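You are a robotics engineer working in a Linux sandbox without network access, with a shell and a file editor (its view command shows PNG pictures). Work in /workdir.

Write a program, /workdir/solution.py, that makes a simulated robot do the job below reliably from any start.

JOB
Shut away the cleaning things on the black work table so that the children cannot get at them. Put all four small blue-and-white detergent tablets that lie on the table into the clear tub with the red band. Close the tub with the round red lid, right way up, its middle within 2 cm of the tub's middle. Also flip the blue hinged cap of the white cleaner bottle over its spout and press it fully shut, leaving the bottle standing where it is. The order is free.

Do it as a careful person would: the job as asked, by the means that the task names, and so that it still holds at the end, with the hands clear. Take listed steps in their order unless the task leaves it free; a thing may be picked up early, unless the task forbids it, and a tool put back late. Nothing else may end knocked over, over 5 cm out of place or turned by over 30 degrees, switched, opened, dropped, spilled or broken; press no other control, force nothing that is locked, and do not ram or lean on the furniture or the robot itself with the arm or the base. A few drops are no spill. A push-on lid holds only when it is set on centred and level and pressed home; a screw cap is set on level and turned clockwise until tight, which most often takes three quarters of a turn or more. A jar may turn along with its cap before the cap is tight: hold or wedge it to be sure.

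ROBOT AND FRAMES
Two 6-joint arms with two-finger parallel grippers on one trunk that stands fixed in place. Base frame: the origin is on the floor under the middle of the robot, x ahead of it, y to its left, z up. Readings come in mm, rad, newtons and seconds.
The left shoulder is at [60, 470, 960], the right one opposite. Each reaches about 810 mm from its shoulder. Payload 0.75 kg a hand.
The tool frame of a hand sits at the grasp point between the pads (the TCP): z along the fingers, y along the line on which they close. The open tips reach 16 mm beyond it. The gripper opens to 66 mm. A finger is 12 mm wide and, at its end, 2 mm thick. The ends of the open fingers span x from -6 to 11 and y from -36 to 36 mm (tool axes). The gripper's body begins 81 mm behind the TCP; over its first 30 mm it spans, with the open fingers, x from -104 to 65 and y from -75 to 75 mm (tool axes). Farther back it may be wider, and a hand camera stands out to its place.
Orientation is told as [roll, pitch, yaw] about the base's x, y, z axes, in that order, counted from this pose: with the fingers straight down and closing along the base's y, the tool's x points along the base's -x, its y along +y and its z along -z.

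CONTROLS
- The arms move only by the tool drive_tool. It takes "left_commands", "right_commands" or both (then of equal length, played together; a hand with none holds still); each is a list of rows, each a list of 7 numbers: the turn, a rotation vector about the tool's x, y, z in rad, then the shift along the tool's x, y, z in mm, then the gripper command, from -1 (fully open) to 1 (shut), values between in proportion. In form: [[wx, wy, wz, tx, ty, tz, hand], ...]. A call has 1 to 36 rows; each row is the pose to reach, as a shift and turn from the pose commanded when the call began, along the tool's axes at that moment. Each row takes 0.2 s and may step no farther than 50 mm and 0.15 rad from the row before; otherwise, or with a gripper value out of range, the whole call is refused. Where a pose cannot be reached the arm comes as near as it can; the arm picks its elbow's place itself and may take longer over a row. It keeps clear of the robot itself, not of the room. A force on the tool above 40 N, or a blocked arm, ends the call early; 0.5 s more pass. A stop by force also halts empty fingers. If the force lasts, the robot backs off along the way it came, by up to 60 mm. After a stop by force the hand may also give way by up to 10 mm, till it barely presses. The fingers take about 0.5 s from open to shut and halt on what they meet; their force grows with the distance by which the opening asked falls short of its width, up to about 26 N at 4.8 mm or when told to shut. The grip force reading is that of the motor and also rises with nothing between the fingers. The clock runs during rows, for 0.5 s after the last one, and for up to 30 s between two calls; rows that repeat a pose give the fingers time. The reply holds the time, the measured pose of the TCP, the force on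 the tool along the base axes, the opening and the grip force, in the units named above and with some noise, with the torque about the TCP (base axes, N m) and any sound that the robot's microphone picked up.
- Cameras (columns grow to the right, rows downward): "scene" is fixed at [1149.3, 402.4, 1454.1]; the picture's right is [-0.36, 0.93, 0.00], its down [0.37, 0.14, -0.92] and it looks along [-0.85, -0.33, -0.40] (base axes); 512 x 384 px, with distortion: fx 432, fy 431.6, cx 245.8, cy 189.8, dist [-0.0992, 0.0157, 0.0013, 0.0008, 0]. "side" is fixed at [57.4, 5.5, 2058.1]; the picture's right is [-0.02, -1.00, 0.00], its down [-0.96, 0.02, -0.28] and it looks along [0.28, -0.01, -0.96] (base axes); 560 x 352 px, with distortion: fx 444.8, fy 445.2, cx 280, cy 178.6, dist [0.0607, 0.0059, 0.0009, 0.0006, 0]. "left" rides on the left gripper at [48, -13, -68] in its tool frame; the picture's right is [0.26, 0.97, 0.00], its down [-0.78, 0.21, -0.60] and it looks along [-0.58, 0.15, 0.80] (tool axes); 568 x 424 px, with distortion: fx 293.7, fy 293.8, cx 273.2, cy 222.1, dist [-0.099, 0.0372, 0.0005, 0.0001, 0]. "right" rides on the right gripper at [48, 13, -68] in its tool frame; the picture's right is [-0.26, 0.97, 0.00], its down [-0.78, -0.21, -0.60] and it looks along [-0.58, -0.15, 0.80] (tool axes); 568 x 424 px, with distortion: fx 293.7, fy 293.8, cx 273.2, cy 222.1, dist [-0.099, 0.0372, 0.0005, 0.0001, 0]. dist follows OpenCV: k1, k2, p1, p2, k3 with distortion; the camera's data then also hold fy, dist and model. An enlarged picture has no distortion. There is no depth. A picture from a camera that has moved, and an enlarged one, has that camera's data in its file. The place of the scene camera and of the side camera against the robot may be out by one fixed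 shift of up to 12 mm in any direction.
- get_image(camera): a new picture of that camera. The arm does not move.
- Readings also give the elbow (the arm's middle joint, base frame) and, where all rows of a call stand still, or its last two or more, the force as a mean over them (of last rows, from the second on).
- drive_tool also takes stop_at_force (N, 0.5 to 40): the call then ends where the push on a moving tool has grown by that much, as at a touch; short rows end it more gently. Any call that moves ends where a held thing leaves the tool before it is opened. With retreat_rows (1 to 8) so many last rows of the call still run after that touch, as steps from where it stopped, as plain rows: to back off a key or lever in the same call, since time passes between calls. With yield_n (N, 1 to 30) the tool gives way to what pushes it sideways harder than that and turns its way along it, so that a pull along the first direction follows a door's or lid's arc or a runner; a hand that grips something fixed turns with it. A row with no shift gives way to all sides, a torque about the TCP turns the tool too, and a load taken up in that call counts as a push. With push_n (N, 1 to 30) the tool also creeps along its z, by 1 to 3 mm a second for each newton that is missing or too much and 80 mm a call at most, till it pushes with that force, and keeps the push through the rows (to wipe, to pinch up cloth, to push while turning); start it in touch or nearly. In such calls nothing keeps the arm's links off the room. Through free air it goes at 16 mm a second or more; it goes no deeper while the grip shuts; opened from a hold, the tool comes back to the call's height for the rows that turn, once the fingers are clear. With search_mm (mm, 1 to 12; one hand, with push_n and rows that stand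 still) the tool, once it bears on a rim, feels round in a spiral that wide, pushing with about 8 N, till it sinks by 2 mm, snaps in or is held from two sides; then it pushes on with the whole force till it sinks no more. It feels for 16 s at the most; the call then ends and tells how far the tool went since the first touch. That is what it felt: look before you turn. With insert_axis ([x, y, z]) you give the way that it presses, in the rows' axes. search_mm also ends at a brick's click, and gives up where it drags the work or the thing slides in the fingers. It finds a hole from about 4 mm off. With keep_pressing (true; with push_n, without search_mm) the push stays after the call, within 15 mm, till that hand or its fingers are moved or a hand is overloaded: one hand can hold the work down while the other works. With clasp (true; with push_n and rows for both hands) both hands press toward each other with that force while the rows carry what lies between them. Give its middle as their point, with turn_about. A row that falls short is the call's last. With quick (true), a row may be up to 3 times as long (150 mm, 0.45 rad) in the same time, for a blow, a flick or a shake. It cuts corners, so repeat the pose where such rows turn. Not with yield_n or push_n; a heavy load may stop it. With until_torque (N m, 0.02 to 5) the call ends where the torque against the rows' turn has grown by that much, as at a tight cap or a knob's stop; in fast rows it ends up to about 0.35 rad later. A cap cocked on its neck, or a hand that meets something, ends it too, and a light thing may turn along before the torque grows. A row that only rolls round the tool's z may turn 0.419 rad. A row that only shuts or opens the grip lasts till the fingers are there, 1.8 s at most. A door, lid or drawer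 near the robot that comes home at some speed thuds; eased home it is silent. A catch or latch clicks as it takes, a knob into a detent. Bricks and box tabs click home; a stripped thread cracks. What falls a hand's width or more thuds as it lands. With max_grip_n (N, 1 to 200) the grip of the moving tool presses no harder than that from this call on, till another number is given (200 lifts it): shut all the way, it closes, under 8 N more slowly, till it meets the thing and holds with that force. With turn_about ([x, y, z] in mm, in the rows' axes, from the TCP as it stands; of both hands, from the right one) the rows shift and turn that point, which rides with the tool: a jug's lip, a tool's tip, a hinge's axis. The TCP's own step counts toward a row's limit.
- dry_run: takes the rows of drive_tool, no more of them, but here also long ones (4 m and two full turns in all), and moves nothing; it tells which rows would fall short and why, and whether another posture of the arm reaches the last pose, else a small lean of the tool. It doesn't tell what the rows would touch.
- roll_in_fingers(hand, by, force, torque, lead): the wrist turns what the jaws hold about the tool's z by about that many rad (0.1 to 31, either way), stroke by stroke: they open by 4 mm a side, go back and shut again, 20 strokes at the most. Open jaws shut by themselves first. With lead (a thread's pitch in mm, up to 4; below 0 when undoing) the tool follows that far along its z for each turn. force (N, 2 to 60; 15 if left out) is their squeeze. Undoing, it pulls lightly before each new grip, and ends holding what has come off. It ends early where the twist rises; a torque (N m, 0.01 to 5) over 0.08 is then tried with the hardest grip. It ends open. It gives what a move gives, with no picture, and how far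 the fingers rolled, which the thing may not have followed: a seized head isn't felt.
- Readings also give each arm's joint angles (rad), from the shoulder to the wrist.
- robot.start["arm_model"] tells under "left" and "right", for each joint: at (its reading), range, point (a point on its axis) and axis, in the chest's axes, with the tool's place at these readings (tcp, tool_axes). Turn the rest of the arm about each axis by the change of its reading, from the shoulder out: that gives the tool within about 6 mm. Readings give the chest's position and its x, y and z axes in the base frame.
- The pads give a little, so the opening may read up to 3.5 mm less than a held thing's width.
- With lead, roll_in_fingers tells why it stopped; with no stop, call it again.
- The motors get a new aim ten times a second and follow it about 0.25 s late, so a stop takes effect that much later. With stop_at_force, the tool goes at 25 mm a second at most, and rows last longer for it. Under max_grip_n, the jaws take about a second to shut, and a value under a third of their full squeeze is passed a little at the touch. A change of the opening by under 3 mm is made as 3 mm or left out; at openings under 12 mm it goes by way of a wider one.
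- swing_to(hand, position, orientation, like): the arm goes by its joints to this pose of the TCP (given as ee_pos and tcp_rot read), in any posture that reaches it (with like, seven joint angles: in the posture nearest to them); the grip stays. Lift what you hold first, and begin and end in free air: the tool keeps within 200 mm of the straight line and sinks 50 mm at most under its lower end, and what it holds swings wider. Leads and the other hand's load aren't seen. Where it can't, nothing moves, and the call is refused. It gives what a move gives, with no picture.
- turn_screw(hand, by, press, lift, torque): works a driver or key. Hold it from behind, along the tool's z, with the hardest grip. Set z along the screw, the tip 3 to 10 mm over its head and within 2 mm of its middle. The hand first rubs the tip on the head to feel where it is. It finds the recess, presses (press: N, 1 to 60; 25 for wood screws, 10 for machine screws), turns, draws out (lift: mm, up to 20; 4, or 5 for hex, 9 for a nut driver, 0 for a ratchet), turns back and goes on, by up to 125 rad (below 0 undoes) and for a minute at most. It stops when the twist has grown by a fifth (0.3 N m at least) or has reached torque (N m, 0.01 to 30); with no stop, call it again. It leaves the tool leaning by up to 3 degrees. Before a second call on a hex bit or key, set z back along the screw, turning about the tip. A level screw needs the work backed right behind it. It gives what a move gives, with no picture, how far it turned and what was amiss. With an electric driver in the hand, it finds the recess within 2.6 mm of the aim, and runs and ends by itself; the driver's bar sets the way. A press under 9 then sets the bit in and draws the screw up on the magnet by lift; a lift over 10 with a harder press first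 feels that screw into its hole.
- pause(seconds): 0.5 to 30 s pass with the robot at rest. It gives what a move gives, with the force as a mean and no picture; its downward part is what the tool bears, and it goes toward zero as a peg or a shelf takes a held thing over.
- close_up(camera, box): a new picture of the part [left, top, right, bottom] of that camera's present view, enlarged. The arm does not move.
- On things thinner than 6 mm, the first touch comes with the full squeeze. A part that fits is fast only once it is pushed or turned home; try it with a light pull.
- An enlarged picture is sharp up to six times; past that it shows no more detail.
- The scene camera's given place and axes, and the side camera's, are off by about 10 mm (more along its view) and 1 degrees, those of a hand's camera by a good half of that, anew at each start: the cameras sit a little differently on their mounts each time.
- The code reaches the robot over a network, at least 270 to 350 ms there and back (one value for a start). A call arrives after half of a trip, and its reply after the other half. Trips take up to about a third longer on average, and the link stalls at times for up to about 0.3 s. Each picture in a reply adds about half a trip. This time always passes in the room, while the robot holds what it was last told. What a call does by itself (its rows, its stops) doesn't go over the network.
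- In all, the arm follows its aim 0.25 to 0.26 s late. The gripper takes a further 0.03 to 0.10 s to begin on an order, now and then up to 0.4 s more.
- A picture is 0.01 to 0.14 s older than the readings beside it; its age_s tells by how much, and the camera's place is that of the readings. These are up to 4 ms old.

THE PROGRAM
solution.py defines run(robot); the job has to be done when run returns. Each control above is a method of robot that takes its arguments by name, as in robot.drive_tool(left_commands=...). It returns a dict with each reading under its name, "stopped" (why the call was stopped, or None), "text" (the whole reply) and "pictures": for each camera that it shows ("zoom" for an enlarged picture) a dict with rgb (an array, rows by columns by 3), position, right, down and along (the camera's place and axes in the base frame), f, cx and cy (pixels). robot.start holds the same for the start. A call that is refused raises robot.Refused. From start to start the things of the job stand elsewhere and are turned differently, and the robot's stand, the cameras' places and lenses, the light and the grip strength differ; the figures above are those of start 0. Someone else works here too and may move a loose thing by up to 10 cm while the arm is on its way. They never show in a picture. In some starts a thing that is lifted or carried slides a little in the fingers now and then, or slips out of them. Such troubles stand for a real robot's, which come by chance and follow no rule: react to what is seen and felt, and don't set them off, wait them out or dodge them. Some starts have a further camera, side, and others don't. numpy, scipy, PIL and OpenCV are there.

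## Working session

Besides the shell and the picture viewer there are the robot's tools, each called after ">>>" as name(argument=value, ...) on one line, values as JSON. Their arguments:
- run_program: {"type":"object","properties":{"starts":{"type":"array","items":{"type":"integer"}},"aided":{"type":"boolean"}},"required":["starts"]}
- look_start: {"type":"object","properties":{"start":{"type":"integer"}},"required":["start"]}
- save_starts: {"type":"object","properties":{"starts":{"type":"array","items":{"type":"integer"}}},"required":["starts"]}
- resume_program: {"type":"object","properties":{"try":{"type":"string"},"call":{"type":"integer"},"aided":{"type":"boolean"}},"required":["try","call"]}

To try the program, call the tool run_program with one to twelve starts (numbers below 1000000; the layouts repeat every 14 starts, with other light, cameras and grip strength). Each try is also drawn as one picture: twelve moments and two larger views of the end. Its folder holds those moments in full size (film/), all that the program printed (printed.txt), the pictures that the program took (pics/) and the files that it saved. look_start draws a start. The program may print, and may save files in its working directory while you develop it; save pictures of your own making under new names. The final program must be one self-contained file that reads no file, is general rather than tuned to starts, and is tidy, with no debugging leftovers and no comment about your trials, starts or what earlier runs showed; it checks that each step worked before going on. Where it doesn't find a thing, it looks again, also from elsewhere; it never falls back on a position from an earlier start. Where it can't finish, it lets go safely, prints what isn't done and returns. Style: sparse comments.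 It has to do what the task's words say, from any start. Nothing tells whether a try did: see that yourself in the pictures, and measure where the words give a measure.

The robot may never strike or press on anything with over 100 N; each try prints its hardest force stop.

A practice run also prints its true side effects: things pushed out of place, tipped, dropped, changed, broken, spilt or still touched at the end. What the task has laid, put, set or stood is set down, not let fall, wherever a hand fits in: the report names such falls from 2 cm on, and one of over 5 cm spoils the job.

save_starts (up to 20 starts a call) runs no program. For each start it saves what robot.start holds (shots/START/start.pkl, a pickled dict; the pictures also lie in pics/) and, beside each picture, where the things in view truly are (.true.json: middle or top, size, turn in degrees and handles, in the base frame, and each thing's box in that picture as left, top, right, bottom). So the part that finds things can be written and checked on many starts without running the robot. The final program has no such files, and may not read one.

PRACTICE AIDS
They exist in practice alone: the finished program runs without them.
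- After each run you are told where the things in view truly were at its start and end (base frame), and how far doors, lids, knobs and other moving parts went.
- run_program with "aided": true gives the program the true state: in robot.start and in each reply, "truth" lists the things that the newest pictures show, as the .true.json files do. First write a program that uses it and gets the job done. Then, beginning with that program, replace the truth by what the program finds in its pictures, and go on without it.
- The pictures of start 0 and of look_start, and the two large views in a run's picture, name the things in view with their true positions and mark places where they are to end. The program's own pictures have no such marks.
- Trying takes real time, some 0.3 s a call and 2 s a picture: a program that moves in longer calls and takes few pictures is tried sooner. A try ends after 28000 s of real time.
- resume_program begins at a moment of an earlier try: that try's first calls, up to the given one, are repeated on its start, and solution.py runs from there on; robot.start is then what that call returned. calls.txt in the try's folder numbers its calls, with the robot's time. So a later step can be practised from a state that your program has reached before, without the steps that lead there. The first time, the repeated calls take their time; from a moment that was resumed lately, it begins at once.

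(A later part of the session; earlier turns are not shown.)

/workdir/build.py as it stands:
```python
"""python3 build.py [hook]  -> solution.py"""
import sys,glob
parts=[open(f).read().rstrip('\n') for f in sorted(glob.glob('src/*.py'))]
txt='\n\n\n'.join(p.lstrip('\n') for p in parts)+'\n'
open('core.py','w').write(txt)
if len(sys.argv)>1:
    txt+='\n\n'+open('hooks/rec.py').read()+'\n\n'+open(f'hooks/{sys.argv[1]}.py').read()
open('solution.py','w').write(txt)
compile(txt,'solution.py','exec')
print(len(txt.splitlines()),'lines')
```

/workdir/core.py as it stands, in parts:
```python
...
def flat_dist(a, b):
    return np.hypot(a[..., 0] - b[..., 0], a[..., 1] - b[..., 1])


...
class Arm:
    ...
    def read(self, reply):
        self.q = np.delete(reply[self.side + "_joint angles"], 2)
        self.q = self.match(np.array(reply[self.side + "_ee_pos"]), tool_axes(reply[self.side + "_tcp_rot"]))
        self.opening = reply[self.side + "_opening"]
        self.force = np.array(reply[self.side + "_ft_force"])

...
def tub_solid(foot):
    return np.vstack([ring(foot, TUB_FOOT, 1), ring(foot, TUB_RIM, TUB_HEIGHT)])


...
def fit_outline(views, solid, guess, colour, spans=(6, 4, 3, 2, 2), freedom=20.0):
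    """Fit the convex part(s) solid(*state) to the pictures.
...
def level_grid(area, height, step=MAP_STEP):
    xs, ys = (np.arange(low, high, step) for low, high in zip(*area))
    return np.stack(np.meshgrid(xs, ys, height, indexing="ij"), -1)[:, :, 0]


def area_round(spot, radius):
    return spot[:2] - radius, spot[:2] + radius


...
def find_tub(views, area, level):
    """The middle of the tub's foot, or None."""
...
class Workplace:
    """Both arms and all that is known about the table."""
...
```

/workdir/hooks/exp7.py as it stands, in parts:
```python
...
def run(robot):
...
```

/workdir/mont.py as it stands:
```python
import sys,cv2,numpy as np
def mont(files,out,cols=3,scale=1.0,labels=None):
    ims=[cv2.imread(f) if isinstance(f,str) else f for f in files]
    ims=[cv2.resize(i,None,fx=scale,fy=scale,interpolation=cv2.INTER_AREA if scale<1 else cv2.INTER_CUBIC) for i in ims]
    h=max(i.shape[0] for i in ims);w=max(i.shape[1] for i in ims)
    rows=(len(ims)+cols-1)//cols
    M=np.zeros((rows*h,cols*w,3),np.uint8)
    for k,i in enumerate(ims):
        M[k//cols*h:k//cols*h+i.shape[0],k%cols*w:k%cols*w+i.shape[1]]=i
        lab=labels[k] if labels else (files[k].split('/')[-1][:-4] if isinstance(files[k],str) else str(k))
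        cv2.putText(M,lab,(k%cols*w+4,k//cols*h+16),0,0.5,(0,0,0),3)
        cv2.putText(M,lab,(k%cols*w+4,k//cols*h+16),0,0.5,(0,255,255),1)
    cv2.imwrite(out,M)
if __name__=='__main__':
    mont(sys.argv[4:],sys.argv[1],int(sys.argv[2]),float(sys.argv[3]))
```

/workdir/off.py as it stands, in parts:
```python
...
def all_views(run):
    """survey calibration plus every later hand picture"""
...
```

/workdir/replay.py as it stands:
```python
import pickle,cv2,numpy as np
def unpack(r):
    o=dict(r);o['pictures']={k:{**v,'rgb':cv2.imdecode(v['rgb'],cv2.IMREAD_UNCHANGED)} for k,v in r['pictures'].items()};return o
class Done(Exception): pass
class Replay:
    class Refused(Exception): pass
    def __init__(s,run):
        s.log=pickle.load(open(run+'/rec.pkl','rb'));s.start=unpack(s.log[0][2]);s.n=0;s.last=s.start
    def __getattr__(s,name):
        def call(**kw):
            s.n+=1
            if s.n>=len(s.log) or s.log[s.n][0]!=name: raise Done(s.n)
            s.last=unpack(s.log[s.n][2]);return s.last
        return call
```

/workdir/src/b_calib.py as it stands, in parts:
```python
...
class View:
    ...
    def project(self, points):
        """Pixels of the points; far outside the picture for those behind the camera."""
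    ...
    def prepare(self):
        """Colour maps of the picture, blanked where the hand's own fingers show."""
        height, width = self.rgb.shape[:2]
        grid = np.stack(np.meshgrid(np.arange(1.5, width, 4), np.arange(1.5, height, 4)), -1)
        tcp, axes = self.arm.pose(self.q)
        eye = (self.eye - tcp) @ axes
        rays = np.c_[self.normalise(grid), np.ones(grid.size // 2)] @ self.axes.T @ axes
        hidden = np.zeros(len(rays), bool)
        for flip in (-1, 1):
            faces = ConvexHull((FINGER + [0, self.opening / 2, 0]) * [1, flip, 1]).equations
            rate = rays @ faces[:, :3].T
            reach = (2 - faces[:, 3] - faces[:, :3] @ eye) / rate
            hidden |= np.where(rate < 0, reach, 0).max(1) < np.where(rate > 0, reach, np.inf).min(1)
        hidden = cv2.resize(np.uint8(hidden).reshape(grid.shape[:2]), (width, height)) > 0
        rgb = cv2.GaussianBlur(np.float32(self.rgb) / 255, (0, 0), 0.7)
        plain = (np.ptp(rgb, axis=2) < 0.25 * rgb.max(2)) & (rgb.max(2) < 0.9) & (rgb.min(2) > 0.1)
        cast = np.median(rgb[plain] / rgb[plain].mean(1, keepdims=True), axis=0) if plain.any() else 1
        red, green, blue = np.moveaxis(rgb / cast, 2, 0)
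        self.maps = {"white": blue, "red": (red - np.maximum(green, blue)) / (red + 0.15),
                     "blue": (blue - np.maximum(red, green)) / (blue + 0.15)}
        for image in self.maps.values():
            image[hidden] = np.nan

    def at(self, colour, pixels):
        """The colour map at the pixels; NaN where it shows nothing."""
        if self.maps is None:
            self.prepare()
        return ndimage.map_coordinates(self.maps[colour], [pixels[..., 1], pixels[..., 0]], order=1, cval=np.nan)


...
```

```bash
cd /workdir && P=runs/018_start14/pics; python3 mont.py v/a.png 4 0.6 $(ls $P/*_left.png | tail -n +12 | sed -n '1,6p;20,25p'); P=runs/018_start26/pics;  python3 mont.py v/b.png 4 0.6 $(ls $P/*_left.png | tail -n 8) $(ls runs/018_start16/pics/*_left.png | tail -n 4)
```

```text
(no output)
```

View /workdir/v/a.png

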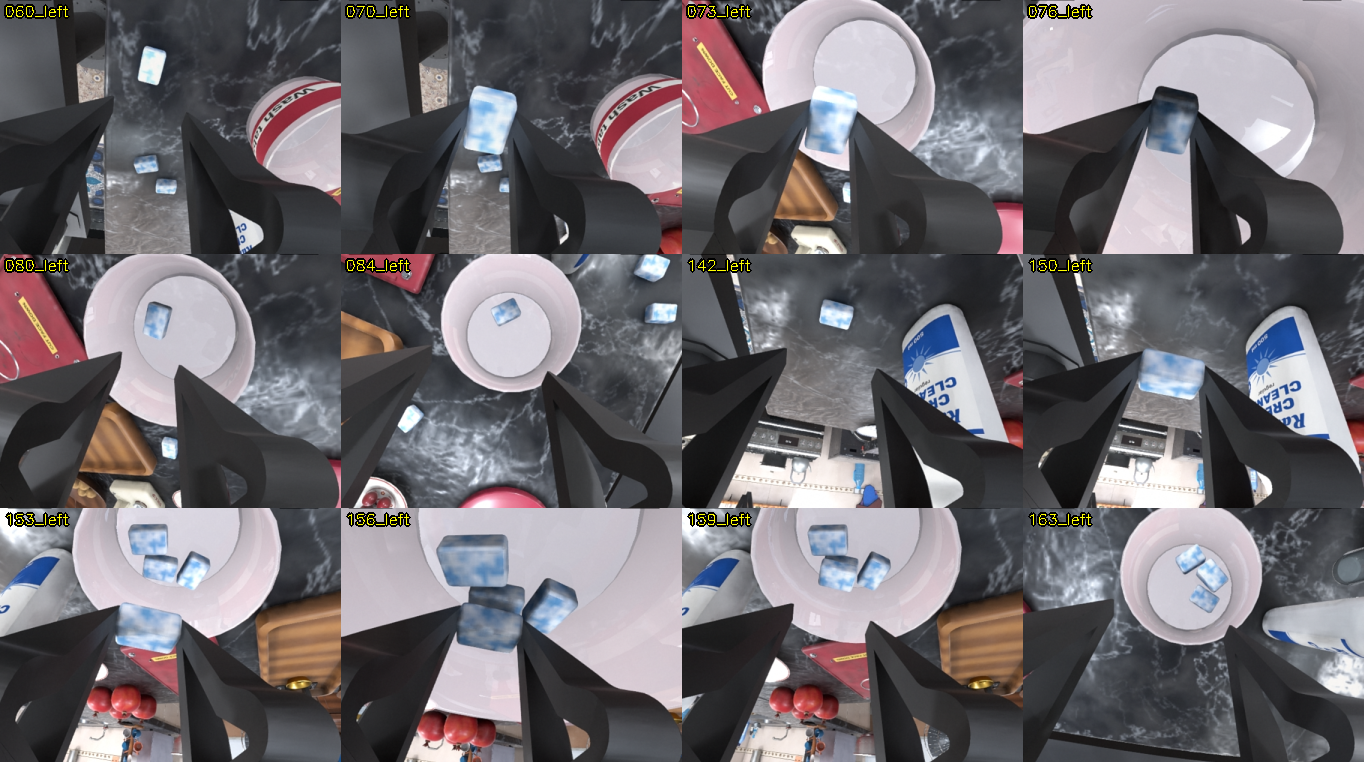

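View /workdir/v/b.png

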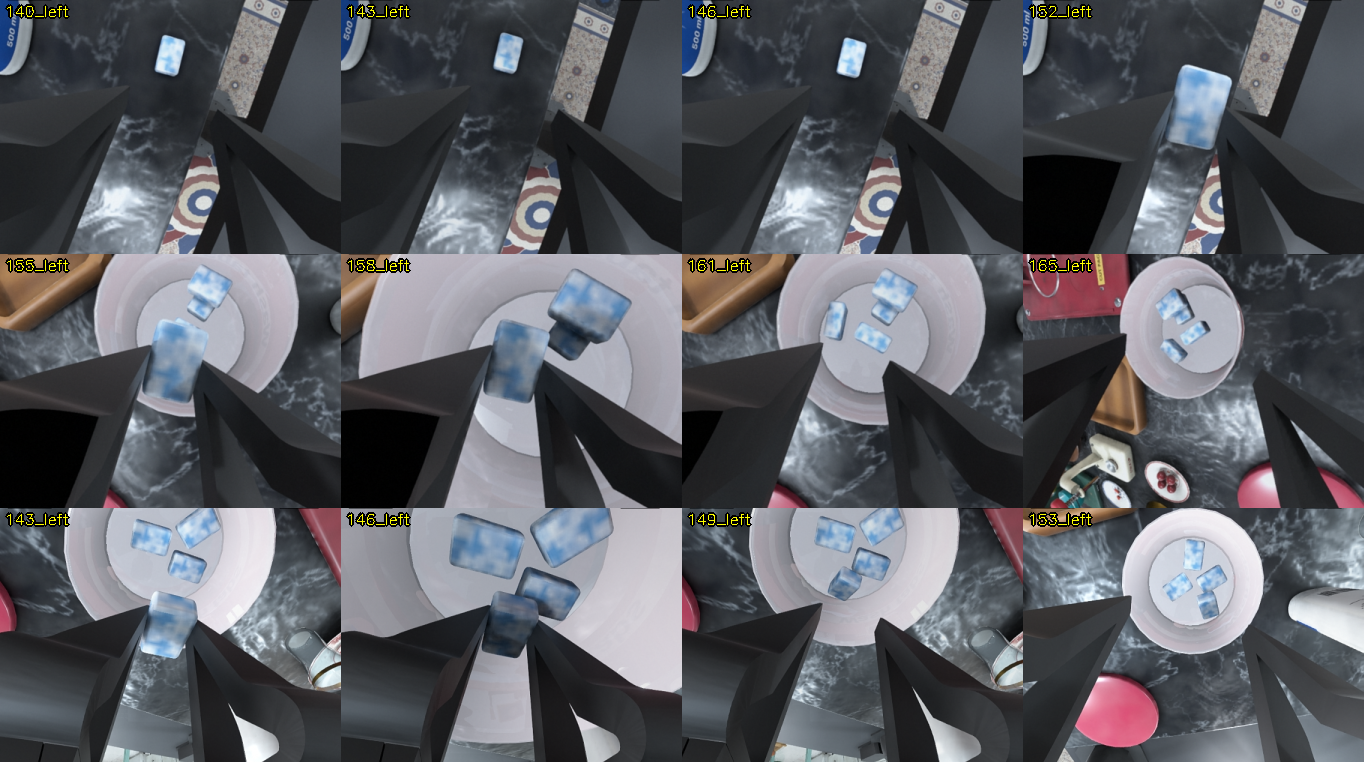

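```bash
cd /workdir && cp -r src src_v0 && python3 - <<'E'
p='/workdir/src/b_calib.py';s=open(p).read()
s=s.replace('''                     "blue": (blue - np.maximum(red, green)) / (blue + 0.15)}''','''                     "blue": (blue - np.maximum(red, green)) / (blue + 0.15), "cool": (blue - red) / (blue + 0.15)}''')
open(p,'w').write(s)
E
python3 build.py; cat > t.py <<'E'
from off import *
from mont import mont
ims=[]
for run,ns in(('runs/018_start14',(80,84,159,163)),('runs/018_start26',(161,165)),('runs/018_start16',(149,153))):
    arms,views,z,pts,truth=all_views(run)
    tub=find_tub(views[:20],Workplace.AREA,z)
    for v in views:
        if v.n in ns:
            g=level_grid(area_round(tub,64),z+12,1.0)
            c=v.at('cool',v.project(g));c=c-np.nanpercentile(c[flat_dist(g,tub)<55],30)
            ims.append(cv2.applyColorMap(np.uint8(np.clip(np.nan_to_num(c)*600+60,0,255)),cv2.COLORMAP_JET))
            print(run,v.n,fit_outline([v],lambda x,y:tub_solid(np.array([x,y,z])),tub[:2],'white',(8,4,2)),tub, find_tub([v],area_round(tub,130),z))
mont(ims,'v/a.png',4,2.0)
E
python3 t.py
```

```text
1127 lines
cal time 5.4
runs/018_start14 84 (array([517.94,  73.63]), 0.0, 0.11666666666666667) [517.94  73.63 929.82] None
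cal time 4.7
cal time 5.2
```

View /workdir/v/a.png

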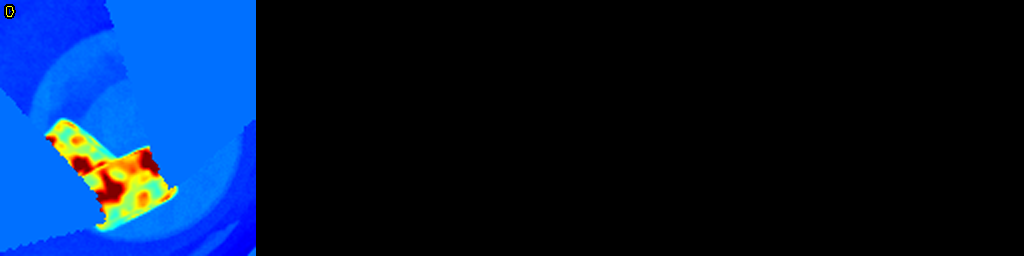

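```bash
cd /workdir && cat > t.py <<'E'
from off import *
from mont import mont
ims=[]
for run in('runs/018_start14','runs/018_start26','runs/018_start16'):
    arms,views,z,pts,truth=all_views(run)
    tub=find_tub(views[:20],Workplace.AREA,z)
    for v in views[20:]:
        tip=v.arm.tip(v.q)
        if flat_dist(tip,tub)<110 and tip[2]>z+90 and (v.opening>29):
            g=level_grid(area_round(tub,64),z+12,1.0)
            c=v.at('cool',v.project(g));c=c-np.nanpercentile(c[flat_dist(g,tub)<55],30)
            ims.append(cv2.applyColorMap(np.uint8(np.clip(np.nan_to_num(c,nan=-1)*600+60,0,255)),cv2.COLORMAP_JET))
            f=fit_outline([v],lambda x,y:tub_solid(np.array([x,y,z])),tub[:2],'white',(8,4,2));t=find_tub([v],area_round(tub,130),z)
            print(run[-2:],v.n,round(v.opening),f[0]-tub[:2],np.round(f[1:],2), None if t is None else t-tub)
mont(ims,'v/a.png',10,1.0)
E
python3 t.py
```

```text
14 62 32 [0.34 0.27] [0.97 0.62] None
14 65 66 [-0.33  0.08] [1.   0.78] None
14 81 33 [-1.39  1.03] [0.95 0.67] None
14 87 43 [-0.1  -0.22] [0.95 0.7 ] None
14 90 66 [ 0.08 -0.07] [1.   0.78] None
14 102 33 [-0.61 -0.16] [0.96 0.43] None
14 108 43 [-0.52  1.23] [1.   0.43] None
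14 111 66 [-0.44  1.44] [1.   0.75] None
14 123 33 [-0.05  1.44] [0.83 0.48] None
14 129 43 [0.31 1.38] [1.   0.48] None
14 132 66 [-0.35  1.21] [0.98 0.77] None
26 62 32 [ 0.21 -0.19] [1.  0.5] None
26 65 66 [-0.03  0.14] [0.98 0.8 ] None
26 80 33 [ 0.02 -0.27] [1.   0.58] None
26 86 44 [ 0.05 -0.14] [1.   0.58] None
26 89 66 [ 0.09 -0.11] [0.98 0.83] None
26 101 33 [ 0.06 -0.26] [0.8  0.42] None
26 107 43 [ 0.11 -0.07] [1.   0.45] None
26 110 66 [ 0.42 -0.46] [0.92 0.8 ] None
26 132 32 [-0.76  0.37] [1.   0.43] None
26 135 66 [-0.49 -0.63] [0.96 0.9 ] None
16 60 32 [ 0.81 -0.69] [1.  0.6] None
16 63 66 [-0.29 -0.39] [1.  0.8] None
16 80 32 [ 0.25 -0.24] [1.   0.67] None
16 83 66 [0.1  0.09] [0.96 0.85] None
16 100 32 [-0.19 -0.16] [0.81 0.53] None
16 103 66 [ 0.2  -0.08] [1.   0.77] None
16 121 32 [ 0.82 -0.64] [1.   0.37] None
16 124 66 [ 0.   -0.05] [1.   0.77] None
```

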